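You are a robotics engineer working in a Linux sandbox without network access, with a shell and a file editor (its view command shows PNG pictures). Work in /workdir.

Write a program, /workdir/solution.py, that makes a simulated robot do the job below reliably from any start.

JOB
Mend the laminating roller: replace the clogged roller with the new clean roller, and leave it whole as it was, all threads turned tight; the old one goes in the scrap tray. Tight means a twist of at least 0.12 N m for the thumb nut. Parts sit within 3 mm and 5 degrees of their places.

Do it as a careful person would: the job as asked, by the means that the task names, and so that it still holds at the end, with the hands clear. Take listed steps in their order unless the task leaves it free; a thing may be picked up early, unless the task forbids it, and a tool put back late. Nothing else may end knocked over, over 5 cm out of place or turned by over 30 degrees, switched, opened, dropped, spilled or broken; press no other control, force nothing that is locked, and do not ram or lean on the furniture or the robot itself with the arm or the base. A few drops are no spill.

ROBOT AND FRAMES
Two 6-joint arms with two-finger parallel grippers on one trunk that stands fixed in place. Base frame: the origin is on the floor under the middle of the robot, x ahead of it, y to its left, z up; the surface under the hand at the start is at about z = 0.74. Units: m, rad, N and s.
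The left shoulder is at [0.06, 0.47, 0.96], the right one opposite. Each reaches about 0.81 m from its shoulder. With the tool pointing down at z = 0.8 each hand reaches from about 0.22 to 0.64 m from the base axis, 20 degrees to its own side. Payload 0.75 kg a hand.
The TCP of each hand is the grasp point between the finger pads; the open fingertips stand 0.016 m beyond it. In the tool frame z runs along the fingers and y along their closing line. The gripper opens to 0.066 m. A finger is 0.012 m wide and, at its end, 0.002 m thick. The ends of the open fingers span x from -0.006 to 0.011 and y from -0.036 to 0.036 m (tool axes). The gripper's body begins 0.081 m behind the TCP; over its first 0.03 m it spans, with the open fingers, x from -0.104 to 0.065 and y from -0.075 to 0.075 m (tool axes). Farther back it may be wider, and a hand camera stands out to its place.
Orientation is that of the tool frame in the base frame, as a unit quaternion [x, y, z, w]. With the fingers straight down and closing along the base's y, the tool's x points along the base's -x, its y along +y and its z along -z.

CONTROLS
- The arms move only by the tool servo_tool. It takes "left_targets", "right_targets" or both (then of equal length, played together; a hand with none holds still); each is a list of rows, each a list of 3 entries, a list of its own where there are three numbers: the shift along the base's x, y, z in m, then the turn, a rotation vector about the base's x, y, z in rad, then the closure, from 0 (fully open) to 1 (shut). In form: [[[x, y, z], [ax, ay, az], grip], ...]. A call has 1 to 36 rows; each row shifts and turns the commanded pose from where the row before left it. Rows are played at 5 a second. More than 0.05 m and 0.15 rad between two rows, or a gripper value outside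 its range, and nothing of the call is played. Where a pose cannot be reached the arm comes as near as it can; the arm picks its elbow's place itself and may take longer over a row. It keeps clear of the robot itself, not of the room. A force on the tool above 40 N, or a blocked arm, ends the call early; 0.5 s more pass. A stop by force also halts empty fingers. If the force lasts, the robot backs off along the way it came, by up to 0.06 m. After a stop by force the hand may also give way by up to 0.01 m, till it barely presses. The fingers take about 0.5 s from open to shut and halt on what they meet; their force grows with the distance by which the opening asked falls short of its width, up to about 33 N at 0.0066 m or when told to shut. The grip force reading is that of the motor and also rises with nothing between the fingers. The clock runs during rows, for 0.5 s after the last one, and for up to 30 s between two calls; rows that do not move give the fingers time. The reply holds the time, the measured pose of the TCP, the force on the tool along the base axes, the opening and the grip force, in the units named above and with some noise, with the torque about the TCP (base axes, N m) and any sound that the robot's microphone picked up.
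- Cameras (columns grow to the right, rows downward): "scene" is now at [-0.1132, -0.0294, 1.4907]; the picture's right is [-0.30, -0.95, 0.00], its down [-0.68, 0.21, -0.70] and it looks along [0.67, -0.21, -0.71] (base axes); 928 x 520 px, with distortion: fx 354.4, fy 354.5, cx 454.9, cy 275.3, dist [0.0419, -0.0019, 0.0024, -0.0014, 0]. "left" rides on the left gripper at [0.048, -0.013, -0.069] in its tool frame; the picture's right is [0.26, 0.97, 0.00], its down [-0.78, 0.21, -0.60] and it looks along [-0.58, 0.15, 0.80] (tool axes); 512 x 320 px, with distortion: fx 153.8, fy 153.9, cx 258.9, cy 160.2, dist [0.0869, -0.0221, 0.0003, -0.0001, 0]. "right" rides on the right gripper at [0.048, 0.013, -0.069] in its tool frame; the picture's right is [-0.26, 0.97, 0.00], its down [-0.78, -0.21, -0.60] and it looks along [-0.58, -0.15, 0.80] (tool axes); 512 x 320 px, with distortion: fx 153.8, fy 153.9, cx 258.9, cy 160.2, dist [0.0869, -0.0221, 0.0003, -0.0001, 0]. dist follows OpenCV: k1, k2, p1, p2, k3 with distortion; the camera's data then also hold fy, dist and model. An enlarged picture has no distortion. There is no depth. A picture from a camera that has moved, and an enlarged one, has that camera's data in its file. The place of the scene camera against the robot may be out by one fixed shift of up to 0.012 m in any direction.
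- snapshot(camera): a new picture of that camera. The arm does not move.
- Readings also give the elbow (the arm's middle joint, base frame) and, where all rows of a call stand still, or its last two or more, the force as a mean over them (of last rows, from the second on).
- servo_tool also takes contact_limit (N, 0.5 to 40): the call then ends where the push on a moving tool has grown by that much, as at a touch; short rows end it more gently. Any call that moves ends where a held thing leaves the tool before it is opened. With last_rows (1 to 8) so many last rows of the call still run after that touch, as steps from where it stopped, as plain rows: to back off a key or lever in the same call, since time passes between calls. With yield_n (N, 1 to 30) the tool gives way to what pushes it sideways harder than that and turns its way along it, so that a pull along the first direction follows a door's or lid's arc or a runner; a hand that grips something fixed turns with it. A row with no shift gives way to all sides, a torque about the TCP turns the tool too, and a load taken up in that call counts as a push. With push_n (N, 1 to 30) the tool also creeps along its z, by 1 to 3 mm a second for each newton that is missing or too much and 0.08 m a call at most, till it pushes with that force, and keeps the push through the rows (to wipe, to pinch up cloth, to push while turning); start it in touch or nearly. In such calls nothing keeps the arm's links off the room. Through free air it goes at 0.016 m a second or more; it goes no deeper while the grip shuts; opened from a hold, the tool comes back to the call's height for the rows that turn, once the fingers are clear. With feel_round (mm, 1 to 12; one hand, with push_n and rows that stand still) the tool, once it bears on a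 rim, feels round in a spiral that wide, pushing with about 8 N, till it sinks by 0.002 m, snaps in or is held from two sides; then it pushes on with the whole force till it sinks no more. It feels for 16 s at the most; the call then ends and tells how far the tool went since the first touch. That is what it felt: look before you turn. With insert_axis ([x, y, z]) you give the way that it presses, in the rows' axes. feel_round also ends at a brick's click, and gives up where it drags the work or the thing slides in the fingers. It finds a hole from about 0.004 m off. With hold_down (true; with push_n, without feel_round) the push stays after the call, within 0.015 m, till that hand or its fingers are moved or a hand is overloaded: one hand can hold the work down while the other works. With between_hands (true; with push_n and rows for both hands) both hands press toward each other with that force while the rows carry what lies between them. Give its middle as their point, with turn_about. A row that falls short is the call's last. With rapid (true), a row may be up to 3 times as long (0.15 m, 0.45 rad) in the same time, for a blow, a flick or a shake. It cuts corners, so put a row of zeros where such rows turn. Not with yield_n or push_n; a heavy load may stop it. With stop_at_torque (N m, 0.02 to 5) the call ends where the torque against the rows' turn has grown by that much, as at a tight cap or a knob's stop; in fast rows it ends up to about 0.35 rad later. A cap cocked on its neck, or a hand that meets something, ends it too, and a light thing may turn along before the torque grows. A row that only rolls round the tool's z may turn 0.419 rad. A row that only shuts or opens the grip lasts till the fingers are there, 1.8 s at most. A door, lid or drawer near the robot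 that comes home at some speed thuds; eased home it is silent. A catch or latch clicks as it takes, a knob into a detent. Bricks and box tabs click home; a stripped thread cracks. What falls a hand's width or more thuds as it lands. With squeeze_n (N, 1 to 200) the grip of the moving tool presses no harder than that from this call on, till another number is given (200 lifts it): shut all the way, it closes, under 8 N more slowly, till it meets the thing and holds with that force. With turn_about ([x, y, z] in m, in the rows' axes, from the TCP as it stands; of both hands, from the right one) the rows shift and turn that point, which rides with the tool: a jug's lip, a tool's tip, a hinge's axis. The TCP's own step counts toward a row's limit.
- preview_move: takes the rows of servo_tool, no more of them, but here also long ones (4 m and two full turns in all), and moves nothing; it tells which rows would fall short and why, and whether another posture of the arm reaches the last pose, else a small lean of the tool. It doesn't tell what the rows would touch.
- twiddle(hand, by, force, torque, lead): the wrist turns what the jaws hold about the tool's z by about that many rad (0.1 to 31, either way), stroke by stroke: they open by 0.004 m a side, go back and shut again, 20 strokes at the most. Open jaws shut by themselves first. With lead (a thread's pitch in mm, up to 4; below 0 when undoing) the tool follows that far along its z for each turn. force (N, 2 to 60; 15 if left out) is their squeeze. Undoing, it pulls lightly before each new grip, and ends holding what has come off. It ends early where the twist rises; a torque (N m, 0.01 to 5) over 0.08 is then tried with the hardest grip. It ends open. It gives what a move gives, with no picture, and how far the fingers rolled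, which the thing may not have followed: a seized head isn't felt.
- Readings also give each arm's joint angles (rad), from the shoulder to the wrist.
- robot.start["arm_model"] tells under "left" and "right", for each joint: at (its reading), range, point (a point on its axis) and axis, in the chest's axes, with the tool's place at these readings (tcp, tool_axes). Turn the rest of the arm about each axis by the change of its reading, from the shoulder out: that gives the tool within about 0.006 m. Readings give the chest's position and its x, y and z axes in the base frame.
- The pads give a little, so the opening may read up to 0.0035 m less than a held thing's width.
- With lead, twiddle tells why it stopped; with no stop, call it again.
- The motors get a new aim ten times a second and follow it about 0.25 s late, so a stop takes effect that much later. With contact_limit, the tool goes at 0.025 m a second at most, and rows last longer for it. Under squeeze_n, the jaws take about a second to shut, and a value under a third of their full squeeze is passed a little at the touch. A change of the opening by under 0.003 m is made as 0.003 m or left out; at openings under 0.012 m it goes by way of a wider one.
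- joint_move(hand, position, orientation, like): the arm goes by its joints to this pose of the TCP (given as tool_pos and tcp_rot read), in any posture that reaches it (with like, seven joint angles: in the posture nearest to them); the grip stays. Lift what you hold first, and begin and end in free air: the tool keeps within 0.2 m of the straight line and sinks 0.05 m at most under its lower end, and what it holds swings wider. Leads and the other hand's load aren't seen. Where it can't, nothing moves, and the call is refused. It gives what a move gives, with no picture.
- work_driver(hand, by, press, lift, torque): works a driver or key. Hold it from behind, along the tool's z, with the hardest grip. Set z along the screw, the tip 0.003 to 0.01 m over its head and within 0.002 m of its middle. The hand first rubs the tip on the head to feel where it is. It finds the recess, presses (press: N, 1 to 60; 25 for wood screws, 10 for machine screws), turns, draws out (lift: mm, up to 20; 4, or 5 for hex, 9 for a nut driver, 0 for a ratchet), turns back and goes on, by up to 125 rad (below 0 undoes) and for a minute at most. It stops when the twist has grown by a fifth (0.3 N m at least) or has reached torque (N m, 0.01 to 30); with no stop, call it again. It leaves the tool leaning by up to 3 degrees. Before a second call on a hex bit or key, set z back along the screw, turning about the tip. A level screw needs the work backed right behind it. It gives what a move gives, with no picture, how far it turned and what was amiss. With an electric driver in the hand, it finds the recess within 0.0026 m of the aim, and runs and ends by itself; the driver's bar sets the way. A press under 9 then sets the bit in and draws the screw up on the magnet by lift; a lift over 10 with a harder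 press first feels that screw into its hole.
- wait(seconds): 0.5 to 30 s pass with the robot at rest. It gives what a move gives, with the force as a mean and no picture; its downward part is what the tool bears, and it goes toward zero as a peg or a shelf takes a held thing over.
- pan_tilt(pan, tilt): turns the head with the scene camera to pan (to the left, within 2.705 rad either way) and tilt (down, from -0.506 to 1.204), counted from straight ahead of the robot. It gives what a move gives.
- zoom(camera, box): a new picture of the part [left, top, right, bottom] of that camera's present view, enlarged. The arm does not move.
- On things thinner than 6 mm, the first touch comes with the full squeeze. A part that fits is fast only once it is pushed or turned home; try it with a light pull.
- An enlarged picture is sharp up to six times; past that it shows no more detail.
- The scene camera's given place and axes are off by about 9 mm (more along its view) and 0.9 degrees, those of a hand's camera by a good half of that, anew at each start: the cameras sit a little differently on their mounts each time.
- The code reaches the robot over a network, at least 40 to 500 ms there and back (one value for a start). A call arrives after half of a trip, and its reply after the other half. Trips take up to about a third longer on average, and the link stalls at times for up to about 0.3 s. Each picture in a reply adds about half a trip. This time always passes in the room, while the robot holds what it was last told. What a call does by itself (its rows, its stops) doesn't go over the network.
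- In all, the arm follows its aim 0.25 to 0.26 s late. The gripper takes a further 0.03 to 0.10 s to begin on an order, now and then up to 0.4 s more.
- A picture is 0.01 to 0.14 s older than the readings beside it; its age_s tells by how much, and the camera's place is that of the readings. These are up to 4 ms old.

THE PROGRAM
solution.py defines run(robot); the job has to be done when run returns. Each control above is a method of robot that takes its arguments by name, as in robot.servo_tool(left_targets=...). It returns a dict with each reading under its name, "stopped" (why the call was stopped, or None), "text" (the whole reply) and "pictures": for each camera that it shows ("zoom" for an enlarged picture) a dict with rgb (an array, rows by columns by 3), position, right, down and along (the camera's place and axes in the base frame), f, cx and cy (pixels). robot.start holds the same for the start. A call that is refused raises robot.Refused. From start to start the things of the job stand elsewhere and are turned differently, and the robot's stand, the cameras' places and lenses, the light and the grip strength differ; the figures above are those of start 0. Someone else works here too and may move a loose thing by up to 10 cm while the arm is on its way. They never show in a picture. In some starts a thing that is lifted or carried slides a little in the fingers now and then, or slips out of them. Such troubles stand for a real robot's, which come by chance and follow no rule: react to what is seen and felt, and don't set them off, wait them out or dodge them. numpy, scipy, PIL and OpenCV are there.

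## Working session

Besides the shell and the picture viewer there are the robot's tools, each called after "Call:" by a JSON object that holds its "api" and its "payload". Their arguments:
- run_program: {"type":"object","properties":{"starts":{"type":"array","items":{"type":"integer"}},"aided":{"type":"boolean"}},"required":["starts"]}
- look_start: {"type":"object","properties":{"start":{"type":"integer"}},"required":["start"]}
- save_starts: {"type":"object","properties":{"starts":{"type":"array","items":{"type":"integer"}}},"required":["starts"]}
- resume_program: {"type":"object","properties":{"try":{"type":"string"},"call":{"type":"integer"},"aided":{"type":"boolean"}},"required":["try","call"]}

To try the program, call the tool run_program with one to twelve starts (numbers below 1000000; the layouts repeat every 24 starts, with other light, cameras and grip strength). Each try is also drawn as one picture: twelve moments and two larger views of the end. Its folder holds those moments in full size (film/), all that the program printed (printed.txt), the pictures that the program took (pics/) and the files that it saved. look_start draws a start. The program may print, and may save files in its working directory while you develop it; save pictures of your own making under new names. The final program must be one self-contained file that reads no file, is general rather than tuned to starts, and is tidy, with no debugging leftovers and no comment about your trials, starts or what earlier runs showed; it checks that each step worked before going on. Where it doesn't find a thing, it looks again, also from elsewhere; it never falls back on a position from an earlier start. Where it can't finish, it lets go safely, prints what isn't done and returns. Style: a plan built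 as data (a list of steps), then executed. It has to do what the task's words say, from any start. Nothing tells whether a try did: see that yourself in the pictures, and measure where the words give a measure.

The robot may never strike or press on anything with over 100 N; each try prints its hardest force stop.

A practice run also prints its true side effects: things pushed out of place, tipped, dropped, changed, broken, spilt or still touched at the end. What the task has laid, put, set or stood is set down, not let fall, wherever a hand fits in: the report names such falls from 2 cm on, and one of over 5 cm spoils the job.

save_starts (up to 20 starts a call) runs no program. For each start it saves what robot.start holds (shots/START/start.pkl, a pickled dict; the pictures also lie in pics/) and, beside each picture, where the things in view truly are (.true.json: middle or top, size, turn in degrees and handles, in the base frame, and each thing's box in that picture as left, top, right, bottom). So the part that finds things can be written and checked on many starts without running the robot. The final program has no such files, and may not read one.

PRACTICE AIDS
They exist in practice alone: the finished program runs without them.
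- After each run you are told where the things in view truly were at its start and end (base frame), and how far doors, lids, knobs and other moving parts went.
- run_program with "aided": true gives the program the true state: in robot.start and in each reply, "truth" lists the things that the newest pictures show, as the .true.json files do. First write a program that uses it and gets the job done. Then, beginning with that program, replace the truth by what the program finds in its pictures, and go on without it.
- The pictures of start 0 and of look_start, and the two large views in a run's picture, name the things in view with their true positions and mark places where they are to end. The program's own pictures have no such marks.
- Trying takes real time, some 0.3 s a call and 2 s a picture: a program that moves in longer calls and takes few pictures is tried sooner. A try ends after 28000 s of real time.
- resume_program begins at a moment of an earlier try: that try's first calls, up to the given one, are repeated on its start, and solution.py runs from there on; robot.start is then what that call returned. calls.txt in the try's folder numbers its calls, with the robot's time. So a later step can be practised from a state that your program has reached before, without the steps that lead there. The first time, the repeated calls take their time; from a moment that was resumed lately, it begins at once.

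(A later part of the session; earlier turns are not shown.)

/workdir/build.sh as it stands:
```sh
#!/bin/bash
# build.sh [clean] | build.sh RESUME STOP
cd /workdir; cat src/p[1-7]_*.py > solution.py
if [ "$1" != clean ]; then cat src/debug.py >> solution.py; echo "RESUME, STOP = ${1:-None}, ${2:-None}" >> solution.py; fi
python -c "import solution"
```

```bash
cd /workdir; cat src/p6_planner.py; cat src/p4_arm.py
```

```text
# ------------------------------------------------------------------- planning

def lattice(x, y, z):
    """Points all over the faces of a box given in millimetres."""
    axes = [np.linspace(a, b, int((b - a) / 16) + 2) for a, b in (x, y, z)]
    points = grid(*axes)
    return points[np.any((points == points.min(0)) | (points == points.max(0)), 1)] / 1000


def finger_points(closure):
    sections = [(15, -1, 9, 2), (3, -5, 11, 7), (-10, -9, 15, 13), (-25, -14, 20, 17), (-42, -20, 25, 22),
                (-60, -25, 31, 22)]
    return np.array([[x, side * (33 * (1 - closure) + y), z] for z, back, front, thick in sections
                     for x, y, side in product((back, front), (0, thick), (-1, 1))]) / 1000


FINGER_POINTS = finger_points(OPEN)
BODY_POINTS = np.vstack([lattice((-33, 33), (-76, 76), (-108, -78)), lattice((44, 67), (-24, 24), (-98, -74)),
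                         lattice((-112, -60), (-22, 22), (-143, -102)), lattice((-35, 35), (-35, 35), (-235, -108))])
# Wire, handle and vice as boxes, in mm from the axle: along the handle, across it, and their height.
FRAME = [(0, 46, -3, 3, 21), (41, 76, -3, 3, 67), (75, 190, -12, 12, 75), (108, 162, -28, 30, 80),
         (110, 162, -50, 0, 66), (92, 176, -62, 50, 16), (120, 150, -85, 0, 42), (95, 185, -82, -70, 40)]
DECK = Box(np.zeros(3), 0, (0.34, 1.3, 0.095))      # the robot's own, which carries its arms
CLUTTER_TOP = TABLE + 0.07
TRANSIT = 0.93      # the TCP's least height between two places of work

Stance = namedtuple("Stance", "score pos rot part")


def slanted(angle):
    """The direction in the tool frame that is up when the fingers are swung forward by this angle."""
    return np.array([-np.sin(angle), 0, -np.cos(angle)])


def slant(hold):
    return np.arccos(-hold.axis[2])


def hold_at(axis, depth, x, z):
    """A part with this axis in the tool frame, gripped at this depth under its top by this place on the pads."""
    return Part(np.array([x, 0, z]) + depth * axis, axis)


STANDING_HOLDS = [hold_at(slanted(a), 0.030, 0.002, 0.002) for a in (0.6, 0.45, 0.75, 0.9)]
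CRAMPED_HOLDS = [hold_at(slanted(a), 0.016, 0.002, 0.008) for a in (0.1, 0.35, 0.6, 0.85, 1.05)]
LYING_HOLDS = [hold_at(slanted(a), 0.018, 0.002, 0.008) for a in (1.05, 1.2, 0.9)]
LYING_HOLDS += [hold_at(slanted(a), depth, 0.002, 0.011)
                for a, depth in grid([1.2, 1.4, 1.6, 1.8], [0.015, 0.037, 0.06])]
TURNING_HOLD = hold_at(-Z, 0.004, 0.001, 0.008)         # the nut near the wrist's axis
NUT_HOLDS = [hold_at(-Z, 0.004, 0.0028, 0.007)]
NUT_HOLDS += [hold_at(slanted(a * sign), 0.004, 0.0028, 0.008)
              for a, sign in grid([0.3, 0.55, 0.72, 0.88, 1.2, 1.57, 1.9, 2.3], [1, -1])]
UPTURNED_HOLDS = [hold_at(-slanted(a), 0.0007, 0.004 + 0.005 * np.sign(a), 0.015) for a in (0.9, 0.8, -0.7, -0.78)]
UPTURNED_HOLDS += [hold_at(-slanted(a), 0.002, 0.004 + 0.008 * a, 0.015) for a in (0, 0.3, -0.3, 0.55, -0.55)]


def holds_for(name, part):
    if name == NUT:
        return UPTURNED_HOLDS if part.axis[2] < -0.8 else NUT_HOLDS
    return STANDING_HOLDS + CRAMPED_HOLDS if is_standing(part) else LYING_HOLDS


def alike(hold, other, angle):
    return hold.axis @ other.axis > np.cos(angle) and norm(hold.top - other.top) < 0.004 + 0.04 * angle


def is_standing(part):
    return part.axis[2] > 0.8


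def frame(axis, side):
    side = unit(side - (side @ axis) * axis)
    return np.c_[axis, side, np.cross(axis, side)]


def pose_for(hold, part, side):
    """The tool pose in which the held part lies on this one, with the jaws closing along side."""
    rot = frame(part.axis, side) @ frame(hold.axis, Y).T
    return part.top - rot @ hold.top, rot


def way_out(rot):
    """From a grip to the place where the hand waits and looks."""
    return 0.035 * Z - rot[:, 2] * (0.015 + 0.045 * min(norm(rot[:2, 2]), 0.56))


class Space:
    """The solid things on the bench, for keeping the hand clear of them while it handles one part."""

    def __init__(self, room, handled=None, at_axle=False, margin=0.003):
        boxes = [DECK]
        for start, end, right, left, top in FRAME if at_axle else FRAME + [(-13, 13, -13, 13, 120)]:
            middle = room.axle + turn_z(room.handle) @ [start + end, right + left, 0] / 2000
            boxes.append(Box(middle, room.handle, np.array([end - start, left - right, top]) / 1000))
        if room.tray:
            middle, yaw, size = room.tray
            for wall in ([1, 0, 0], [-1, 0, 0], [0, 1, 0], [0, -1, 0]):
                boxes.append(Box(middle + turn_z(yaw) @ (wall * size / 2), yaw, np.where(wall, 0.004, size)))
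        if room.stand:
            boxes += [room.stand, Box(room.stand.middle, 0, (0.008, 0.008, 0.031))]
        for name, part in room.parts.items():
            if name != handled and name not in room.mounted:
                length = KINDS[name].length
                size = (0.025, 0.025, length + 0.004) if is_standing(part) else (max(length, 0.025), 0.025, 0.028)
                boxes.append(Box(below_top(part, length / 2), np.arctan2(part.axis[1], part.axis[0]), size))
        # Whatever stands beyond the bench's left edge is taken to be as tall as a tool chest.
        boxes.append(Box(np.array([room.axle[0] + 0.35, room.left_edge() + 0.34, 0]), 0, (1.0, 0.6, 0.23)))
        self.middles = np.array([box.middle[:2] for box in boxes])
        self.turns = np.array([turn_z(box.yaw)[:2, :2] for box in boxes])
        self.sizes = np.array([box.size for box in boxes])
        self.leaflet, self.clutter, self.margin = room.leaflet, room.clutter(), margin
        self.hand = np.vstack([finger_points(OPENING[handled]), BODY_POINTS])

    def distances(self, points):
        local = np.abs((points[None, :, :2] - self.middles[:, None]) @ self.turns) - self.sizes[:, None, :2] / 2
        over = points[None, :, 2] - TABLE - self.sizes[:, 2:]
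        nearest = np.sqrt((np.maximum(local, 0) ** 2).sum(2) + np.maximum(over, 0) ** 2).min(0)
        cells = np.clip(np.round((points - MAP[0, 0]) / CELL).astype(int), 0, np.array(MAP.shape) - 1)
        nearest = np.minimum(nearest, np.maximum(self.clutter[cells[:, 0], cells[:, 1]], points[:, 2] - CLUTTER_TOP))
        if self.leaflet:
            ahead = (self.leaflet[0] - points) @ self.leaflet[1] + LEAFLET_LEAN * (points[:, 2] - TABLE)
            nearest = np.minimum(nearest, np.maximum(ahead, points[:, 2] - LEAFLET_TOP))
        return nearest

    def clearance(self, pos, rot):
        points = pos + self.hand @ rot.T
        heights = points[:, 2] - TABLE
        heights[:len(FINGER_POINTS)] *= 6       # fingertips have to come close to the bench
        return min(self.distances(points).min(), heights.min())

    def rate(self, hand, pos, rot, lift=0.0):
        """How good a pose is for gripping or setting down, or None where it will not do."""
        waiting = pos + way_out(rot)
        stretch = max(norm(wrist(hand, p, rot)) for p in (pos, pos + lift * Z))
        q = inverse(hand, pos, rot)
        if stretch > WRIST_REACH - 0.006 or q[1] > 1.215:
            return None
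        if abs(q[3]) > 1.7 or not 0.35 < q[4] < 1.95 or abs(q[5]) > 2.7:
            return None
        room = min(self.clearance(p, rot) for p in (pos, waiting, at_height(waiting, TRANSIT)))
        if room < self.margin:
            return None
        return (2 * min(room / 0.025, 1) - 0.6 * q[3] ** 2 - 0.1 * q[5] ** 2
                - 25 * max(stretch - 0.57, 0) - 10 * max(q[1] - 1.16, 0) - 2 * max(0.6 - q[4], 0))

    def stance(self, hand, hold, parts, lift=0.0):
        """The best tool pose that puts the held part on one of these, or None."""
        found = []
        for rank, part in enumerate(parts):
            if abs(part.axis[2]) > 0.99:
                sides = [heading(a) for a in np.arange(32) * np.pi / 16]
            else:
                flat = unit(np.cross(Z, part.axis))
                sides = [turn(part.axis * a) @ flat * sign for a in (0, 0.15, -0.15, 0.28, -0.28) for sign in (1, -1)]
            for side in sides:
                pos, rot = pose_for(hold, part, side)
                score = self.rate(hand, pos, rot, lift) if rot[2, 2] < 0 else None
                if score is not None:
                    found.append(Stance(score - 0.03 * rank - 3 * abs(side[2]), pos, rot, part))
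        return max(found, key=lambda stance: stance.score, default=None)


def ends_of(name, part):
    """The ways in which a part can be taken: a lying roller has two ends that may become its top."""
    if name == NUT or is_standing(part):
        return [part]
    return [part, Part(below_top(part, ROLLER_LENGTH), -part.axis)]


def free_spots(room, name, hand):
    """Places where a part can stand on bare bench, the best for this hand first.

    A roller goes in front of the axle.  The nut goes where it has most room all round, in easy reach.
    """
    spots, gaps = MAP[::2, ::2].reshape(-1, 3), room.gaps()[::2, ::2].ravel()
    clear = Space(room, name).distances(spots)
    free = (gaps > 0.035) & (clear > 0.045)
    for place in room.shunned:
        free &= norm(level(spots - place), axis=1) > 0.04
    if name == NUT:
        reach = norm(level(spots - SHOULDER[hand]), axis=1)
        cost = 0.1 * np.abs(reach - 0.42) + np.maximum(np.abs(reach - 0.43) - 0.13, 0) - np.minimum(gaps, clear)
    else:
        cost = norm(level(spots - room.axle) - [-0.1, 0.064 * SHOULDER[hand][1], 0], axis=1)
    return [standing(spot, KINDS[name].length) for spot in spots[free][np.argsort(cost[free])]]


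def ways_to_rest(name, hold, spots):
    """Lists of poses in which a part may be let go at these spots, the most upright first."""
    yaws = np.arange(12) * np.pi / 6
    if name != NUT:
        return [spots[:60], [moved(spot, 0.008 * Z) for spot in spots[:20]],
                [lying(spot.top, yaw, ROLLER_LENGTH) for spot in spots[:20] for yaw in yaws]]
    some = spots[:40:2] + spots[40::6]
    ways = [[resting_nut(spot.top, np.cos(tilt) * Z + np.sin(tilt) * heading(yaw)) for spot in some for yaw in yaws]
            for tilt in (0.35, np.pi / 4, np.pi / 2, 1.78) if abs(tilt - slant(hold)) < 0.95]
    return [spots] * int(slant(hold) < 0.95) + ways + [[resting_nut(spot.top, -Z) for spot in spots]]


def tray_spots(room, upright):
    """Places in the tray for a roller, standing or lying, the middle first."""
    middle, yaw, _ = room.tray
    steps = [(0, 0), (0.02, 0), (-0.02, 0), (0, 0.012), (0, -0.012)]
    if upright:
        return [standing(middle + turn_z(yaw) @ [x, y, 0], ROLLER_LENGTH, TRAY_FLOOR) for x, y in steps]
    return [lying(middle, yaw + a, ROLLER_LENGTH, TRAY_FLOOR) for a in (0, np.pi, 0.4, -0.4, np.pi + 0.4, np.pi - 0.4)]


# ------------------------------------------------------------------- the arms

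PLAY = np.array([0.006, 0.014, 0.003, 0.002, 0.002, 0.004])     # what friction costs each joint, in rad
WRIST_JOINTS = [2, 3, 4, 5]                                     # these have little play
POSE_WEIGHTS = np.r_[[1 / 0.0002] * 3, [1 / 0.01] * 3]
OPEN, AJAR, SHUT = 0.28, 0.45, 1.0
OPENING = {NUT: AJAR, OLD: OPEN, NEW: OPEN, None: OPEN}         # for taking a part and for letting it go


class Link:
    """The robot's controls, with its newest readings."""

    def __init__(self, robot):
        self.robot, self.state = robot, robot.start

    def __call__(self, control, **arguments):
        try:
            reply = getattr(self.robot, control)(**arguments)
        except self.robot.Refused as refusal:
            raise Trouble(f"{control} was refused: {refusal}") from None
        if "left_tool_pos" in reply:
            self.state = reply
        return reply

    def zoom(self, camera, pixels, size, most):
        """An enlarged picture that takes in these pixels."""
        half = size * np.clip(np.max(np.ptp(pixels, axis=0) / size), 1 / most, 1) / 2
        middle = np.clip((pixels.min(0) + pixels.max(0)) / 2, half, size - half)
        box = np.round(np.r_[middle - half, middle + half]).astype(int).tolist()
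        return self("zoom", camera=camera, box=box)["pictures"]["zoom"]


class Arm:
    """One arm.  Its poses are the motors' readings, set upright by the lean that its camera has seen."""

    def __init__(self, link, hand):
        self.link, self.hand, self.eye = link, hand, Eye(link, hand)
        self.rest = SHOULDER[hand] + [0.27, 0, 0.16]
        self.parked = False
        self.aim = self.read()          # the pose last commanded
        self.closure = 0.0
        self.sag = np.zeros(6)          # the joints' readings less their commands
        self.lean = np.zeros(3)         # from the read to the true tool axes, seen along the arm
        self.offset = np.zeros(3)       # where this hand reads a place, less where the room has it
        self.load = self.hold = None    # the name of what it carries, and how that lies in the tool frame

    def reading(self, name):
        return self.link.state[f"{self.hand}_{name}"]

    def read(self):
        return np.array(self.reading("tool_pos")), Rotation.from_quat(self.reading("tcp_rot")).as_matrix()

    def joints(self):
        return inverse(self.hand, *self.read())

    def bearing(self, pos):
        out = pos - SHOULDER[self.hand]
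        return np.arctan2(out[1], out[0])

    def upright(self, pos):
        return turn(turn_z(self.bearing(pos)) @ self.lean)

    def pose(self):
        pos, rot = self.read()
        return pos, self.upright(pos) @ rot

    def as_read(self, pos, rot):
        return pos, within_reach(self.hand, pos, self.upright(pos).T @ rot)

    def plumb(self, axis):
        """Learn the lean from an axis in the tool frame that is truly vertical."""
        pos, rot = self.read()
        self.lean = turn_z(-self.bearing(pos)) @ turn_vector(turn_between(rot @ axis, Z))

    def park(self):
        """Go to the rest pose by the joints, which also makes the commanded pose known again."""
        pos, rot = self.read()
        rot = tool(0) if rot[2, 2] > -0.9 else rot
        ways = [(self.rest, tool(0))]
        if pos[2] < 1.06 and norm(level(pos - self.rest)) > 0.05:
            ways.insert(0, (at_height(pos, 1.08), within_reach(self.hand, at_height(pos, 1.08), rot)))
        for pos, rot in ways:
            reply = self.link("joint_move", hand=self.hand, position=pos.tolist(),
                              orientation=Rotation.from_matrix(rot).as_quat().tolist())
            if reply["stopped"]:
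                self.aim = self.read()
                raise Trouble(reply["stopped"])
            self.aim = pos, rot
        self.learn_sag()
        self.parked = True

    def play(self, poses, **options):
        """Command these poses one after another; False where the arm could not reach one of them."""
        self.parked = False
        for first in range(0, len(poses), 36):
            rows, aim = [], self.aim
            for pos, rot in poses[first:first + 36]:
                rows.append([(pos - aim[0]).tolist(), turn_vector(rot @ aim[1].T).tolist(), self.closure])
                aim = pos, rot
            reply = self.link("servo_tool", **{self.hand + "_targets": rows}, **options)
            short = "out of reach" in reply["text"]
            self.aim = self.read() if short or reply["stopped"] else aim
            if self.load and self.reading("gripper_width") < 0.012:
                raise Trouble(f"the {self.load} slipped out of the fingers")
            if reply["stopped"]:
                raise Trouble(reply["stopped"])
            if short:
                return False
        return True

    def play_joints(self, path):
        path, poses = np.unwrap([inverse(self.hand, *self.aim), *path], axis=0), []
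        for last, q in zip(path, path[1:]):
            (p0, r0), (p1, r1) = forward(self.hand, last), forward(self.hand, q)
            count = int(max(norm(p1 - p0) / 0.04, norm(turn_vector(r1 @ r0.T)) / 0.125)) + 1
            poses += [forward(self.hand, last + (q - last) * (i + 1) / count) for i in range(count)]
        return self.play(poses)

    def follow(self, poses, learn=True):
        """Follow poses given as read, leading each joint by its play, and end with the joints relaxed."""
        path = np.array([inverse(self.hand, *self.aim)] + [inverse(self.hand, *pose) - self.sag for pose in poses])
        lead = np.clip(np.diff(path, axis=0) / 0.0005, -1, 1) * PLAY
        arrived = self.play_joints([*(path[1:] + lead), path[-1] + lead[-1], path[-1] + lead[-1], path[-1]])
        if learn:
            self.learn_sag()
        return arrived

    def learn_sag(self):
        sag = self.joints() - inverse(self.hand, *self.aim)
        if np.abs(sag).max() < 0.15:
            self.sag = sag

    def line(self, start, end, step=0.02):
        """Poses on the straight line between two poses given as read, eased at both ends."""
        (p0, r0), (p1, r1) = start, end
        q0, q1 = inverse(self.hand, p0, r0), inverse(self.hand, p1, r1)
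        swing = turn_vector(r1 @ r0.T)
        by_joints = norm(swing) > 0.3 or abs(q1[5] - q0[5]) > 1.5
        count = int(max(norm(p1 - p0) / step, norm(swing) / 0.085, np.abs(q1 - q0).max() / 0.085)) + 2
        poses = []
        for t in np.arange(1, count + 1) / count:
            t -= 0.4 * np.sin(2 * np.pi * t) / (2 * np.pi)
            pos = p0 + (p1 - p0) * t
            rot = forward(self.hand, q0 + (q1 - q0) * t)[1] if by_joints else turn(swing * t) @ r0
            poses.append((pos, within_reach(self.hand, pos, rot)))
        return poses

    def expected(self):
        return forward(self.hand, inverse(self.hand, *self.aim) + self.sag)

    def move(self, pos, rot, step=0.02, learn=True):
        """Go straight to a pose, or as near to it as the arm can."""
        for _ in range(3):
            if self.follow(self.line(self.expected(), self.as_read(pos, rot), step), learn):
                return
        if norm(self.read()[0] - pos) > 0.03:
            raise Trouble(f"the {self.hand} arm does not reach that far")

    def joint_step(self, error, joints):
        slope = jacobian(self.hand, self.joints())
        step = np.zeros(6)
        step[joints] = np.linalg.lstsq(slope[:, joints] * POSE_WEIGHTS[:, None], error * POSE_WEIGHTS, rcond=None)[0]
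        return step, norm((slope @ step - error)[3:])

    def settle(self, pos, rot, within=0.001):
        """Creep up on a pose, by the elbow and wrist alone where they can do it."""
        pos, rot = self.as_read(pos, rot)
        wiggle = np.r_[0, 0, 0, 0, 0, 0.05]
        for _ in range(12):
            now, axes = self.read()
            if self.reading("ft_force")[2] > 6 or norm(self.expected()[0] - now) > 0.025:   # it has met something
                pos = at_height(pos, max(pos[2], now[2] + 0.002))
                self.follow(self.line(self.expected(), (pos, rot)), learn=False)
                continue
            error = np.r_[pos - now, turn_vector(rot @ axes.T)]
            if norm(error[:2]) < within and abs(error[2]) < 0.0015 and norm(error[3:]) < 0.02:
                break
            for more in ([], [0], [1], [0, 1]):
                step, slant = self.joint_step(error, more + WRIST_JOINTS)
                if slant < 0.015:
                    break
            q = inverse(self.hand, *self.aim) + step * (0.8 if norm(error[:3]) > 0.003 else 0.55)
            kick = q + 0.75 * np.clip(step / 0.001, -1, 1) * PLAY
            self.play_joints([kick + wiggle, kick - wiggle] + [kick] * bool(more) + [q])
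        self.learn_sag()

    def nudge(self, shift):
        """A short shift by the elbow and wrist alone."""
        step = self.joint_step(np.r_[shift, 0, 0, 0], WRIST_JOINTS)[0]
        q = inverse(self.hand, *self.aim)
        self.play_joints([q + step / 2, q + step])

    def push(self, shift):
        """Shift the command, whether or not the hand can follow."""
        pos, rot = self.aim
        self.play([(pos + shift * t, rot) for t in (0.33, 0.66, 1, 1, 1)])

    def stir(self, radius):
        """Lead the command twice round a level circle, which frees a part that has wedged."""
        pos, rot = self.aim
        self.play([(pos + radius * heading(a), rot) for a in np.arange(16) * np.pi / 4] + [(pos, rot)] * 2)

    def roll(self, angle, advance=0.0):
        """Turn about the tool's z, or about the carried part's axis, going forward by advance."""
        pos, rot = self.aim
        centre = level(self.hold.top) if self.load else np.zeros(3)
        count = int(abs(angle) / 0.4) + 1
        self.play([(pos + rot @ (centre - turn_z(angle * t) @ centre + advance * t * Z), rot @ turn_z(angle * t))
                   for t in np.arange(1, count + 1) / count])

    def jaws(self, closure):
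        if closure < SHUT:
            self.load = None
        self.closure = closure
        self.play([self.aim] * 4)

    def gripping(self):
        return self.closure == SHUT and 0.018 < self.reading("gripper_width") < 0.029
```

```bash
cd /workdir; cat src/p1_geometry.py; cat src/debug.py; cat dev/drops.py
```

```text
"""Replace the clogged roller of a laminating roller that is held in a vice.

The scene camera maps the bench, the hand cameras measure each part before and
after it is gripped, and a small planner picks grips that keep the hand clear
of everything else.  The job itself is the list PLAN at the end of the file.
"""
from collections import namedtuple
from itertools import islice, product

import cv2
import numpy as np
from numpy.linalg import norm
from scipy.ndimage import map_coordinates
from scipy.spatial.transform import Rotation

# ------------------------------------------------------------------ the parts

TABLE = 0.74            # height of the bench top
RADIUS = 0.0123         # of rollers and nut
ROLLER_LENGTH = 0.075
NUT_HEIGHT = 0.014
NUT_HEAD = 0.008        # the knurled part; a narrower boss is under it
SEAT = 0.770            # height of the washer that a roller rests on
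AXLE_TIP = 0.857
NUT_TOP = SEAT + ROLLER_LENGTH + 0.001 + NUT_HEIGHT
TRAY = np.array([0.130, 0.100, 0.032])
TRAY_FLOOR = TABLE + 0.004

X, Y, Z = np.eye(3)
Part = namedtuple("Part", "top axis")   # middle of the upper face, and the way it faces
Kind = namedtuple("Kind", "colour length")
NUT, OLD, NEW = "thumb nut", "clogged roller", "clean roller"
KINDS = {NUT: Kind("brass", NUT_HEIGHT), OLD: Kind("resin", ROLLER_LENGTH), NEW: Kind("steel", ROLLER_LENGTH)}


class Trouble(Exception):
    """A step did not work; it may be tried again."""


# ------------------------------------------------------------------- geometry

def unit(v):
    return np.asarray(v, float) / norm(v)


def turn(vector):
    return Rotation.from_rotvec(np.array(vector, float)).as_matrix()


def turn_vector(matrix):
    return Rotation.from_matrix(matrix).as_rotvec()


def turn_y(angle):
    c, s = np.cos(angle), np.sin(angle)
    return np.array([[c, 0, s], [0, 1, 0], [-s, 0, c]])


def turn_z(angle):
    c, s = np.cos(angle), np.sin(angle)
    return np.array([[c, -s, 0], [s, c, 0], [0, 0, 1]])


def turn_between(a, b):
    """The smallest rotation that takes direction a to direction b."""
    w = np.cross(a, b)
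    return turn(w / max(norm(w), 1e-12) * np.arctan2(norm(w), a @ b))


def across(a):
    """Two unit vectors square to a and to each other."""
    u = unit(np.cross(a, X if abs(a[0]) < 0.8 else Y))
    return u, np.cross(a, u)


def level(v):
    return np.asarray(v) * [1, 1, 0]


def at_height(p, z):
    return np.array([p[0], p[1], z])


def heading(angle):
    return np.array([np.cos(angle), np.sin(angle), 0])


def grid(*axes):
    return np.stack(np.meshgrid(*axes, indexing="ij"), -1).reshape(-1, len(axes))


def span(reach, step):
    return np.arange(-round(reach / step), round(reach / step) + 1) * step


def moved(part, shift, rot=np.eye(3)):
    return Part(shift + rot @ part.top, rot @ part.axis)


def below_top(part, depth):
    return part.top - depth * part.axis


def tool(yaw, tilt=0.0):
    """Tool axes with the fingers down, swung forward by tilt toward the heading yaw."""
    return turn_z(yaw) @ turn_y(-tilt) @ np.diag([-1.0, 1.0, -1.0])


# ----------------------------------------------------------------- kinematics

SHOULDER = {"left": np.array([0.06, 0.47, 0.96]), "right": np.array([0.06, -0.47, 0.96])}
UPPER_ARM, ARM_BEND, FOREARM, HAND_LENGTH = 0.30594, 0.1974, 0.3, 0.1997
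WRIST_REACH = 0.598
JOINT_ENDS = np.array([np.inf, np.inf, np.inf, 2.9, 2.1, 2.95])     # a little short of the true ones


def forward(hand, q):
    upper = turn_z(q[0]) @ turn_y(q[1] + ARM_BEND)
    fore = turn_z(q[0]) @ turn_y(q[1] + q[2])
    rot = fore @ turn_z(q[3]) @ turn_y(q[4]) @ turn_z(q[5])
    return SHOULDER[hand] + UPPER_ARM * upper[:, 2] + FOREARM * fore[:, 2] + HAND_LENGTH * rot[:, 2], rot


def wrist(hand, pos, rot):
    """The wrist's place as seen from the shoulder."""
    return pos - HAND_LENGTH * rot[:, 2] - SHOULDER[hand]


def inverse(hand, pos, rot):
    w = wrist(hand, pos, rot)
    cos = np.clip((w @ w - UPPER_ARM ** 2 - FOREARM ** 2) / (2 * UPPER_ARM * FOREARM), -1, 0.9995)
    bend = np.arccos(cos)
    waist = np.arctan2(w[1], w[0])
    lift = np.arctan2(norm(w[:2]), w[2]) - np.arctan2(FOREARM * np.sin(bend), UPPER_ARM + FOREARM * cos)
    m = (turn_z(waist) @ turn_y(lift + bend)).T @ rot
    return np.array([waist, lift - ARM_BEND, bend + ARM_BEND, np.arctan2(m[1, 2], m[0, 2]),
                     np.arccos(np.clip(m[2, 2], -1, 1)), np.arctan2(m[2, 1], -m[2, 0])])


def jacobian(hand, q):
    pos, rot = forward(hand, q)
    moved = [forward(hand, q + step) for step in 1e-6 * np.eye(6)]
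    return np.array([np.r_[p - pos, turn_vector(r @ rot.T)] for p, r in moved]).T / 1e-6


def within_reach(hand, pos, rot):
    """The same tool axes, turned as far as the arm's length and the wrist's range demand."""
    out = pos - SHOULDER[hand]
    cos = (out @ out + HAND_LENGTH ** 2 - WRIST_REACH ** 2) / (2 * norm(out) * HAND_LENGTH)
    excess = np.arccos(rot[:, 2] @ unit(out)) - np.arccos(np.clip(cos, -1, 1))
    if excess > 0:
        rot = turn(unit(np.cross(rot[:, 2], out)) * excess) @ rot
    return forward(hand, np.clip(inverse(hand, pos, rot), -JOINT_ENDS, JOINT_ENDS))[1]




# ======================================================================= DEBUG
import pickle as _pk, time as _time, traceback as _tb, sys as _sys
np.set_printoptions(precision=1, suppress=True, linewidth=200)
_S = dict(calls=0, fits=0, log=None, job=None)
def _log(*a):
    if _S['log'] is None: _S['log'] = open('log.txt', 'w')
    print(*a, file=_S['log'], flush=True)
def _say(*a):
    print(*a); _log('##', *a)
_call = Link.__call__
def _c(self, control, **k):
    r = _call(self, control, **k); _S['calls'] += 1
    h = 'left' if 'left_targets' in k else 'right' if 'right_targets' in k else k.get('hand')
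    if h:
        f = [x.name for x in _tb.extract_stack()[:-1] if x.name not in ('play', 'play_joints', 'follow', '_w', '<lambda>')][-2:]
        _log(_S['calls'], '%.0f' % r['clock'], h[0], '/'.join(f), np.array(r[h+'_tool_pos'])*1000, 'F', r[h+'_ft_force'], 'Mz', r[h+'_moment'][2], 'w', r[h+'_gripper_width'], r['stopped'] or '',
             [l for l in r['text'].split('\n') if any(w in l for w in ('sound', 'heard', 'crack', 'thud', 'click', 'out of reach'))] or '')
    return r
Link.__call__ = _c
_meas = Eye.measure; _view = Eye.view; _fit = fit_outline
def _v(self, *a, **k):
    v = _view(self, *a, **k); _S.setdefault('views', []).append(v); return v
Eye.view = _v
def fit_outline(*a):
    r = _fit(*a); _S.setdefault('agree', {})[r[0].top.tobytes()] = r[1]; return r
def _m(self, looks, guess, doubt, **k):
    _S['views'] = []; _S['agree'] = {}; r = _meas(self, looks, guess, doubt, **k); _S['fits'] += 1; n = _S['fits']
    _pk.dump(dict(pics=[dict(rgb=v.rgb, f=v.f, cx=v.centre[0], cy=v.centre[1]) for v in _S['views']], place=self.place, axes=self.axes, bench=self.bench, hand=self.hand,
                  width=self.width(), colours=looks.colours, whole=looks is WHOLE_NUT, shiny=looks is SHINY_ROLLER, guess=tuple(guess), doubt=doubt, k=k, r=r and tuple(r)), open(f'fit{n:03d}.pkl', 'wb'))
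    _log('  fit', n, looks.colours, 'off', r and (r.top-guess.top)*1000, 'top', r and r.top*1000, 'axis', r and r.axis*57.3, 'foot', r and below_top(r, .075 if looks.length > .01 else .014)*1000, 'agree %.2f' % (_S['agree'].get(r.top.tobytes(), 0) if r else 0))
    return r
Eye.measure = _m
_rest = Eye.nut_at_rest; _bf = best_fit
def best_fit(*a):
    r = _bf(*a); _S.setdefault('merits', []).append('%.2f' % r[0]); return r
def _r(self, middle, up, doubt):
    _S['views'] = []; _S['merits'] = []; r = _rest(self, middle, up, doubt); _S['fits'] += 1; n = _S['fits']
    _pk.dump(dict(pics=[dict(rgb=v.rgb, f=v.f, cx=v.centre[0], cy=v.centre[1]) for v in _S['views']], place=self.place, axes=self.axes, bench=self.bench, hand=self.hand,
                  width=self.width(), colours=('brass',), whole=True, middle=middle, up=up, doubt=doubt, r=r and tuple(r)), open(f'fit{n:03d}.pkl', 'wb'))
    _log('  rest', n, _S['merits'], r and ((below_top(r, .004)-middle)*1000, 'tilt %.0f' % (57.3*np.arccos(np.clip(r.axis@up, -1, 1)))))
    return r
Eye.nut_at_rest = _r
_cal = Eye.calibrate
def _k(self):
    _cal(self); _log('  calib', self.hand, '%.2f' % self.trust, self.place*1000)
Eye.calibrate = _k
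_upd = Room.update
def _u(self, view, held=None):
    _S['looks'] = _S.get('looks', 0)+1
    _pk.dump(dict(rgb=view.rgb, f=view.f, cx=view.centre[0], cy=view.centre[1], place=view.place, axes=view.axes, bench=view.bench, hidden=view.hidden.copy()), open(f"look{_S['looks']:02d}.pkl", 'wb'))
    r = _upd(self, view, held)
    _log('  look', _S['looks'], 'axle', self.axle[:2]*1000, 'tray', self.tray and self.tray.middle[:2]*1000, 'stand', self.stand and self.stand.middle[:2]*1000,
         {n[:5]+('' if n in r else '?'): (below_top(p, KINDS[n].length/2)*1000).round().tolist() for n, p in self.parts.items() if n not in self.mounted})
    return r
Room.update = _u
def _wrap(name, show):
    f = getattr(Job, name)
    def _w(self, *a, **k):
        _log('>', name); r = f(self, *a, **k); m = show(self, a, r)
        if m: _log('  <', name, *m)
        return r
    setattr(Job, name, _w)
_wrap('sight', lambda s, a, r: r and (r.top*1000, 'lean', a[0].lean*57.3))
_wrap('feel_down', lambda s, a, r: ('aim', a[1]*1000, 'touch', None if r is None else (r-a[1])*1000, 'end', (a[0].pose()[0]-a[1])*1000))
_wrap('sight_axle', lambda s, a, r: ('moved', (r-a[1])*1000))
_wrap('slide_roller_down', lambda s, a, r: None)
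_wrap('lower', lambda s, a, r: ('above %.1f' % (r*1000),))
_wrap('grip', lambda s, a, r: (a[0].hand, a[1], 'tilt %.2f' % np.arctan2(-a[2].axis[0], -a[2].axis[2]), 'axis', a[3].part.axis*57.3, 'ok' if r else 'REPLAN', 'score %.2f' % a[3].score, 'q', a[0].joints()*57.3, 'offset', a[0].offset*1000))
_fd = Job.feel_down
def _f(self, *a): _S['hops'] = _S.get('hops', 0)+1; return _fd(self, *a)
Job.feel_down = _f
_feed = Job.feed
def _fe(self, arm, tip, *a):
    _S['hops'] = 0; _feed(self, arm, tip, *a)
    _say('  fed', arm.load, 'hops', _S['hops'], 'foot-tip', (below_top(moved(arm.hold, *arm.pose()), KINDS[arm.load].length)-tip)*1000)
Job.feed = _fe
def attempt(action, job):
    try:
        action(job); return True
    except Trouble as t:
        _say('TROUBLE in', action.__name__, 'call', _S['calls'], ':', t); return False
    except Exception:
        _say('EXCEPTION', _tb.format_exc()[-900:]); return False
def run(robot):
    t0 = _time.time(); first = 0
    if RESUME:
        d = _pk.load(open('/workdir/runs/%s/step%d.pkl' % RESUME[:2], 'rb')); first = RESUME[1]
        job = _thaw(d['job']); job.link.robot = robot; _upgrade(job); _S['calls'] = d['calls']
        if len(RESUME) > 2:
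            job.link.state = robot.start
            for a in job.arms: a.load = None; a.closure = OPEN; a.park()
            job.room.forget(RESUME[2])
    else: job = Job(robot)
    for index, (title, action) in list(enumerate(PLAN))[first:]:
        job.link.robot = None; _pk.dump(dict(job=_freeze(job), calls=_S['calls']), open(f'step{index}.pkl', 'wb')); job.link.robot = robot
        _log('#### step', index, title, 'call', _S['calls'])
        if index == STOP: return
        try: ok = carry_out(action, job)
        except Exception: _say(_tb.format_exc()); return
        if not ok:
            carry_out(Job.give_up, job); _say('NOT DONE', title); return
    _say('DONE', 'calls', _S['calls'], 'sim %.0f' % job.link.state['clock'], 'real %.0f' % (_time.time()-t0))
def _upgrade(job):
    job.regrips = getattr(job, 'regrips', 0)
    if len(job.room.green) != len(CELLS):
        g = np.zeros(MAP.shape[:2], bool); g[:, 20:131] = job.room.green.reshape(-1, 111); job.room.green = g.ravel()
import io as _io
class _P(_pk.Pickler):
    def persistent_id(self, o):
        return o.__name__ if isinstance(o, type) and globals().get(o.__name__) is o and o.__module__ == Job.__module__ else None
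class _U(_pk.Unpickler):
    def persistent_load(self, n): return globals()[n]
def _freeze(o):
    b = _io.BytesIO(); _P(b).dump(o); return b.getvalue()
def _thaw(b): return _U(_io.BytesIO(b)).load()
import re,glob,sys
for f in sorted(sum((glob.glob('runs/'+a+'*/log.txt') for a in sys.argv[1:]),[])):
    L=open(f).read().split('\n'); axle=None
    for i,l in enumerate(L):
        m=re.search(r'axle \[(.*?)\]',l)
        if m: axle=m[1]
        if 'slipped out' in l or 'left the tool' in l and l.startswith('##'):
            prev=[x for x in L[max(i-3,0):i] if re.match(r'\d+ \d+ [lr] ',x)]
            nxt=[x for x in L[i:] if x.startswith('  look')][:2]
            rest=[x for x in L[i:] if x.startswith('  rest')][:1]
            name='thumb' if 'nut' in l.split(':')[-1] else 'cl'
            print(f[5:-8],l.split(':')[-1][5:18],re.sub(r'\s+',' ',prev[-1]).split(' F ')[0] if prev else '','| axle',re.sub(r'\s+',' ',axle or ''),'|',[re.findall(r"'%s[^\]]*\]"%name,x) for x in nxt][:1], rest and rest[0][-12:])
```

```bash
cd /workdir; diff src_042/p3_eye.py src/p3_eye.py; awk 'length>120' src/p*.py; cat src/p3_eye.py
```

```text
194a195,208
>     def seek_fingers(self, outlines, shift, most):
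>         """Views of the two fingers, and the shift of the camera, near this one, that best puts the outlines on them."""
>         views = [self.view([0.003, side * self.width() / 2, 0.004] - shift, most=most) for side in (-1, 1)]
>         slides, steps = grid(span(80, 2.0), span(80, 2.0)), grid(*[span(0.04 / most, 0.0015 / most)] * 3)
>         scores = -20 * (steps ** 2).sum(1)
>         for view, (points, tangents) in zip(views, outlines):
>             pixels, normals = view.normals(points - shift, tangents)
>             tried = pixels[None] + slides[:, None]
>             contrast = view.sample(view.image, tried + 3 * normals) - view.sample(view.image, tried - 3 * normals)
>             table = np.clip(contrast.mean(2), -0.08, 0.08).mean(1).reshape(81, 81)
>             cells = (view.project(points[26] - shift - steps) - pixels[26] + 80) / 2
>             scores += map_coordinates(table, cells.T, order=1)
>         return views, shift + steps[np.argmax(scores)]
> 
199,210c213,215
<         width = self.width()
<         views = [self.view([0.003, side * width / 2, 0.004], most=4) for side in (-1, 1)]
<         outlines = [finger_outline(side, width) for side in (-1, 1)]
<         shifts, places = grid(span(70, 2.0), span(70, 2.0)), grid(*[span(0.014, 0.0005)] * 3)
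<         scores = -20 * (places ** 2).sum(1)
<         for view, (points, tangents) in zip(views, outlines):
<             pixels, normals = view.normals(points, tangents)
<             tried = pixels[None] + shifts[:, None]
<             step = view.sample(view.image, tried + 3 * normals) - view.sample(view.image, tried - 3 * normals)
<             table = np.clip(step.mean(2), -0.08, 0.08).mean(1).reshape(71, 71)
<             cells = (view.project(points[26] - places) - view.project(points[26]) + 70) / 2
<             scores += map_coordinates(table, cells.T, order=1)
---
>         outlines, shift = [finger_outline(side, self.width()) for side in (-1, 1)], np.zeros(3)
>         for most in (2, 4):
>             views, shift = self.seek_fingers(outlines, shift, most)
221c226
<         x = np.r_[places[np.argmax(scores)], 0, 0, 0]
---
>         x = np.r_[shift, 0, 0, 0]
# --------------------------------------------------------------- hand cameras

HAND_PICTURE, HAND_FOCAL, HAND_CENTRE = np.array([512, 320]), 153.8, np.array([258.9, 160.2])
# Corners of a finger's outline in the tool frame, with y counted from its pad.
FINGER = np.array([[13.15, 12.06, -9], [8.8, 0.21, 14.89], [-1.27, -0.13, 13.96], [-9.51, 2.16, -9]]) / 1000

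REACHES = (0.0035, 0.002, 0.001, 0.0005)    # how far from an outline its edges are sought, round by round

# A part's looks: its colours, the length that has them, and the lines of its outline.
# A line is its kind, its radius, its depths under the top face and its number of points.
Looks = namedtuple("Looks", "colours length lines")
NUT_LINES = [("top", 0.012, 0, 0, 60), ("hole", 0.0037, 0, 0, 24)]
ROLLER_LINES = [("top", RADIUS, 0, 0, 60), ("side", RADIUS, 0.002, 0.073, 40), ("bottom", RADIUS, 0.075, 0, 60)]
LOOKS = {NUT: Looks(("brass",), NUT_HEAD, NUT_LINES),
         OLD: Looks(("resin",), ROLLER_LENGTH, ROLLER_LINES),
         NEW: Looks(("steel",), ROLLER_LENGTH, ROLLER_LINES)}
# The clean roller mirrors what is near it, and is then known by its ribs and its bore.
SHINY_ROLLER = Looks(("steel",), ROLLER_LENGTH,
                     ROLLER_LINES + [("hole", 0.0046, 0, 0, 24), ("bore", 0.0046, 0.075, 0, 24)])
CAREFUL_LOOKS = {**LOOKS, NEW: SHINY_ROLLER}
NUT_ON_ROLLER = Looks(("brass", "resin"), 0.09,
                      NUT_LINES + [("side", RADIUS, 0.017, 0.088, 30), ("bottom", RADIUS, 0.09, 0, 50)])
WHOLE_NUT = Looks(("brass",), NUT_HEAD, NUT_LINES + [
    ("side", RADIUS, 0.001, 0.007, 8), ("bottom", 0.012, NUT_HEAD, 0, 60), ("side", 0.006, 0.009, 0.013, 6),
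    ("bottom", 0.006, NUT_HEIGHT, 0, 40), ("bore", 0.0037, NUT_HEIGHT, 0, 30)])
NUT_RESTS = (0, np.pi / 4, np.pi / 2, np.pi)    # the slant of its axis: upright, on head and boss, on its rim, upturned


def outline(lines, part, eye):
    """Points and tangents of a turned part's outline, and which of them show from the eye."""
    rise = (eye - part.top) @ part.axis
    toward = eye - part.top - rise * part.axis
    distance, u = norm(toward), unit(toward)
    v = np.cross(part.axis, u)
    points, tangents, visible = [], [], []
    for kind, radius, depth, end, count in lines:
        limb = np.arccos(min(radius / distance, 0.99))
        t = (np.arange(count)[:, None] + 0.5) / count
        if kind == "side":
            for sign in (1, -1):
                rim = radius * (np.cos(limb) * u + sign * np.sin(limb) * v)
                points.append(part.top + rim - (depth + (end - depth) * t) * part.axis)
                tangents.append(np.tile(-sign * part.axis, (count, 1)))
                visible.append(np.full(count, distance > radius))
            continue
        angle = 2 * np.pi * t - np.pi
        points.append(below_top(part, depth) + radius * (np.cos(angle) * u + np.sin(angle) * v))
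        tangents.append(np.cos(angle) * v - np.sin(angle) * u)
        near, above = np.abs(angle[:, 0]) < 0.97 * limb, (rise + depth) / distance
        visible.append({"top": near | (above > 0.1), "bottom": near | (above < -0.1),
                        "hole": np.full(count, above > 0.3), "bore": np.full(count, above < -0.3)}[kind])
    points, tangents, visible = np.vstack(points), np.vstack(tangents), np.concatenate(visible)
    if lines is WHOLE_NUT.lines and rise > -NUT_HEAD:       # the head may hide the boss
        under = np.maximum((part.top - points) @ part.axis - NUT_HEAD, 0)[:, None]
        crossings = points + (eye - points) * under / (under + NUT_HEAD + rise)
        visible &= (under[:, 0] < 1e-6) | (norm(crossings - below_top(part, NUT_HEAD), axis=1) > RADIUS)
    return points, tangents, visible


def robust_fit(misses, weights, x, spread, scale):
    """Minimise misses(x), damping those beyond scale, with x drawn toward zero by its spread."""
    for _ in range(4):
        r = misses(x)
        slope = np.stack([(misses(x + step) - r) / 1e-6 for step in 1e-6 * np.eye(len(x))], 1)
        w = weights / (1 + (r / scale) ** 2)
        prior = 4 / np.asarray(spread) ** 2
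        x = x - np.linalg.solve(slope.T @ (slope * w[:, None]) + np.diag(prior), slope.T @ (r * w) + prior * x)
    return x


def fit_outline(views, lines, guess, reaches, lean):
    """Draw a part's outline onto the edges in the views; give the part and the share of edges that agree."""
    u, v = across(guess.axis)
    middle = 0.5 * max(line[2] for line in lines)

    def part(x):
        axis = unit(guess.axis + x[3] * u + x[4] * v)
        return Part(below_top(guess, middle) + x[:3] + middle * axis, axis)

    def misses(x):
        points = outline(lines, part(x), views[0].place)[0]
        return np.concatenate([((edge - view.project(points)) * normal).sum(1)
                               for view, (edge, normal) in zip(views, found)])

    x = np.zeros(5)
    for reach in reaches:
        points, tangents, visible = outline(lines, part(x), views[0].place)
        found, weights, shown = [], [], []
        for view in views:
            width = max(2, round(reach * view.scale(below_top(guess, middle))))
            view.soften(max(1.0, width / 4), vivid=3)
            pixels, normals = view.normals(points, tangents)
            offsets, strengths = view.edges(pixels, normals, width)
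            pick = np.arange(len(pixels)), np.argmax(np.minimum(strengths, 0.12) / (1 + 2 * (offsets / width) ** 2), 1)
            found.append((pixels + offsets[pick][:, None] * normals, normals))
            shown.append(visible & view.shows(pixels))
            weights.append(shown[-1] * np.clip(strengths[pick] / 0.05, 0, 1) * (strengths[pick] > 0.012))
        weights = np.concatenate(weights)
        x = robust_fit(misses, weights, x, [0.02] * 3 + [lean] * 2, max(width / 4, 0.8))
    agree = (np.abs(misses(x)) < max(1.5, 0.6 * width)) & (weights > 0.4)
    return part(x), agree.sum() / max(np.concatenate(shown).sum(), 20)


def likeness(view, evidence, looks, part, reach):
    """How well the part's silhouette covers the evidence at best within reach, and the shift that this takes."""
    solid, mirror = cylinder(part, looks.length), None
    if looks is WHOLE_NUT:
        solid = np.vstack([solid, cylinder(part, NUT_HEIGHT, 0.004)])
    elif looks is SHINY_ROLLER:
        rise = (view.place - part.top) @ part.axis
        mirror = solid[:20] if rise > 0 else solid[20:] if rise < -looks.length else None
    return view.match(evidence, solid, reach, mirror)


def best_fit(view, looks, guess, doubt, lean, swings):
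    """Seek a part by its colour, then by its outline; give the merit of the best fit, and the fit or None."""
    colours, length, lines = looks
    evidence, middle = view.evidence(*colours, unsure=("tray", "other")), below_top(guess, length / 2)
    if looks is SHINY_ROLLER:
        evidence = np.maximum(evidence, view.ribs(view.scale(middle)))
    starts, nearer = [], unit(view.place - middle)
    for step, swing in product(span(doubt / 2, max(doubt / 6, 0.002)), swings):
        centre, axis = middle + step * nearer, turn(swing) @ guess.axis
        start = Part(centre + axis * length / 2, axis)
        score, shift = likeness(view, evidence, looks, start, int(doubt * view.scale(centre)))
        found = view.place + view.ray(view.project(centre) + shift) * norm(centre - view.place)
        starts.append((score, moved(start, found - centre)))
    starts.sort(key=lambda start: -start[0])
    fits = [(0.72, None)]

    def refine(start):
        for reaches in (REACHES, REACHES[2:]):
            fit, agree = fit_outline([view], lines, start, reaches, lean)
            colour = likeness(view, evidence, looks, fit, 1)[0]
            if colour > 0 and norm(fit.top - guess.top) < 2 * doubt + 0.02:
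                fits.append((agree + 0.4 * colour, fit))
        fits.sort(key=lambda fit: -fit[0])

    for count, start in enumerate([guess] + [start for _, start in starts[:30:3]]):
        if count < 4 or fits[0][0] < 1:
            refine(start)
    if looks is not SHINY_ROLLER:
        return fits[0]
    refine(best_fit(view, LOOKS[NEW], guess, doubt, lean, swings)[1] or guess)
    for _ in range(4):      # shake an outline that may have caught on the ribs
        merit, part = fits[0]
        if part and merit < 1.1:
            for along, step in product((-0.005, -0.0025, 0, 0.0025, 0.005), (0, 0.005)):
                refine(moved(part, along * part.axis + step * nearer))
        if fits[0][0] < merit + 0.01:
            break
    return fits[0]


def finger_outline(side, width):
    corners = (FINGER + [0, width / 2, 0]) * [1, side, 1]
    points, tangents = [], []
    for a, b, count in zip(corners, corners[1:], (20, 12, 20)):
        points.append(a + (b - a) * (np.arange(count)[:, None] + 0.5) / count)
        tangents.append(np.tile(-side * unit(b - a), (count, 1)))
    return np.vstack(points), np.vstack(tangents)


class Eye:
    """The camera on one hand.  It measures parts in that hand's tool frame."""

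    def __init__(self, link, hand):
        self.link, self.hand = link, hand
        s = 1 if hand == "right" else -1
        self.place = np.array([0.0479, s * 0.0127, -0.0696])
        self.axes = Rotation.from_matrix([[-s * 0.2559, 0.9667, 0], [-0.7758, -s * 0.2053, -0.5967],
                                          [-0.5768, -s * 0.1527, 0.8025]]).as_matrix()
        self.bench = None
        self.trust = 0.0        # the share of the fingers' outlines that the mount accounts for

    def width(self):
        return self.link.state[self.hand + "_gripper_width"]

    def view(self, points, margin=0.0, most=6):
        """An enlarged picture that takes in these points with a margin around them."""
        d = (np.atleast_2d(points) - self.place) @ self.axes.T
        depth = np.maximum(d[:, 2:], 0.02)
        flat = np.vstack([(d[:, :2] + step * margin) / depth for step in grid([-1, 1], [-1, 1])])
        r2 = np.minimum((flat ** 2).sum(1, keepdims=True), 3.5)
        pixels = np.clip(HAND_CENTRE + HAND_FOCAL * flat * (1 + 0.0869 * r2 - 0.0221 * r2 ** 2), 0, HAND_PICTURE)
        return View(self.link.zoom(self.hand, pixels, HAND_PICTURE, most), self.place, self.axes, self.bench)

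    def without_fingers(self, view):
        stretched = FINGER[[1, 1, 2, 2]] + 2.4 * (FINGER - FINGER[[1, 1, 2, 2]])
        for side in (-1, 1):
            solid = np.vstack([stretched, stretched + [0, 0.06, 0]]) + [0, self.width() / 2, 0]
            view.hide(solid * [1, side, 1], view.f / 120)
        return view

    def seek_fingers(self, outlines, shift, most):
        """Views of the two fingers, and the shift of the camera, near this one, that best puts the outlines on them."""
        views = [self.view([0.003, side * self.width() / 2, 0.004] - shift, most=most) for side in (-1, 1)]
        slides, steps = grid(span(80, 2.0), span(80, 2.0)), grid(*[span(0.04 / most, 0.0015 / most)] * 3)
        scores = -20 * (steps ** 2).sum(1)
        for view, (points, tangents) in zip(views, outlines):
            pixels, normals = view.normals(points - shift, tangents)
            tried = pixels[None] + slides[:, None]
            contrast = view.sample(view.image, tried + 3 * normals) - view.sample(view.image, tried - 3 * normals)
            table = np.clip(contrast.mean(2), -0.08, 0.08).mean(1).reshape(81, 81)
            cells = (view.project(points[26] - shift - steps) - pixels[26] + 80) / 2
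            scores += map_coordinates(table, cells.T, order=1)
        return views, shift + steps[np.argmax(scores)]

    def calibrate(self):
        """Find how the camera sits on its mount, from the outlines of the open fingers."""
        if self.bench is None:
            self.bench = bench_colour(self.link("snapshot", camera=self.hand)["pictures"][self.hand]["rgb"])
        outlines, shift = [finger_outline(side, self.width()) for side in (-1, 1)], np.zeros(3)
        for most in (2, 4):
            views, shift = self.seek_fingers(outlines, shift, most)

        def mount(x):
            for view in views:
                view.place, view.axes = self.place + x[:3], self.axes @ turn(x[3:])

        def misses(x):
            mount(x)
            return np.concatenate([((edge - view.project(points)) * normal).sum(1)
                                   for view, (points, _), (edge, normal) in zip(views, outlines, found)])

        x = np.r_[shift, 0, 0, 0]
        for reach in (7, 4, 3):
            mount(x)
            found, weights = [], []
            for view, line in zip(views, outlines):
                pixels, normals = view.normals(*line)
                offsets, strengths = view.edges(pixels, normals, reach, keep=1)
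                found.append((pixels + offsets * normals, normals))
                weights.append((strengths[:, 0] > 0.012) & view.shows(pixels))
            weights = np.concatenate(weights)
            x = robust_fit(misses, weights, x, [1] * 3 + [0.006] * 3, 0.7)
        agree = np.mean((np.abs(misses(x)) < 1) & weights)
        if agree > max(self.trust, 0.7):
            self.place, self.axes, self.trust = views[0].place, views[0].axes, agree

    def measure(self, looks, guess, doubt, lean=0.1, swings=((0, 0, 0),), fine=False, behind=None):
        """The part near the guess, or None.  It may be off by doubt, lean by lean and be turned by the swings."""
        view = self.without_fingers(self.view(cylinder(guess, looks.length), doubt + 0.004, most=4))
        if behind is not None:
            view.hide(behind, view.f / 120)
        _, part = best_fit(view, looks, guess, doubt, lean, swings)
        if part and fine:
            ends = [self.without_fingers(self.view(cylinder(Part(below_top(part, depth), part.axis), 0.012), 0.003))
                    for depth in (0, looks.length - 0.012)]
            part, _ = fit_outline(ends + [view], looks.lines, part, REACHES[2:], lean)
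        return part

    def nut_at_rest(self, middle, up, doubt):
        """The nut near this place in whichever way it rests on the bench, or None."""
        view = self.without_fingers(self.view(middle, doubt + 0.016, most=4))
        found = []
        for tilt in NUT_RESTS:
            axis = np.cos(tilt) * up + np.sin(tilt) * across(up)[0]
            yaws = np.arange(24) * np.pi / 12 if 0 < tilt < np.pi else [0]
            guess = Part(middle + axis * NUT_HEAD / 2, axis)
            merit, fit = best_fit(view, WHOLE_NUT, guess, doubt, 0.1, np.outer(yaws, up))
            if fit and abs(np.arccos(fit.axis @ up) - tilt) < 0.25:
                axis = np.cos(tilt) * up + np.sin(tilt) * unit(fit.axis - (fit.axis @ up) * up)
                # Seen from its boss, the nut has the edges of its other side as well, and more that could be missed.
                bonus = 0.17 * np.clip(unit(fit.top - self.place) @ axis / 0.3, 0, 1)
                found.append((merit + bonus, Part(below_top(fit, NUT_HEAD / 2) + axis * NUT_HEAD / 2, axis)))
        return max(found, key=lambda fit: fit[0], default=(0, None))[1]
```

```bash
cd /workdir; ./build.sh None None; tail -1 solution.py; cat dev/summ.py; df -h /workdir | tail -1
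```

```text
RESUME, STOP = None, None
import sys,glob,re
for f in sorted(glob.glob(f'runs/{sys.argv[1]}_*/log.txt')):
    t=open(f).read()
    print(f.split('/')[1], [l[3:110] for l in t.split('\n') if l.startswith('## ') ])
/dev/vda        252G   30G   52G  37% /
```

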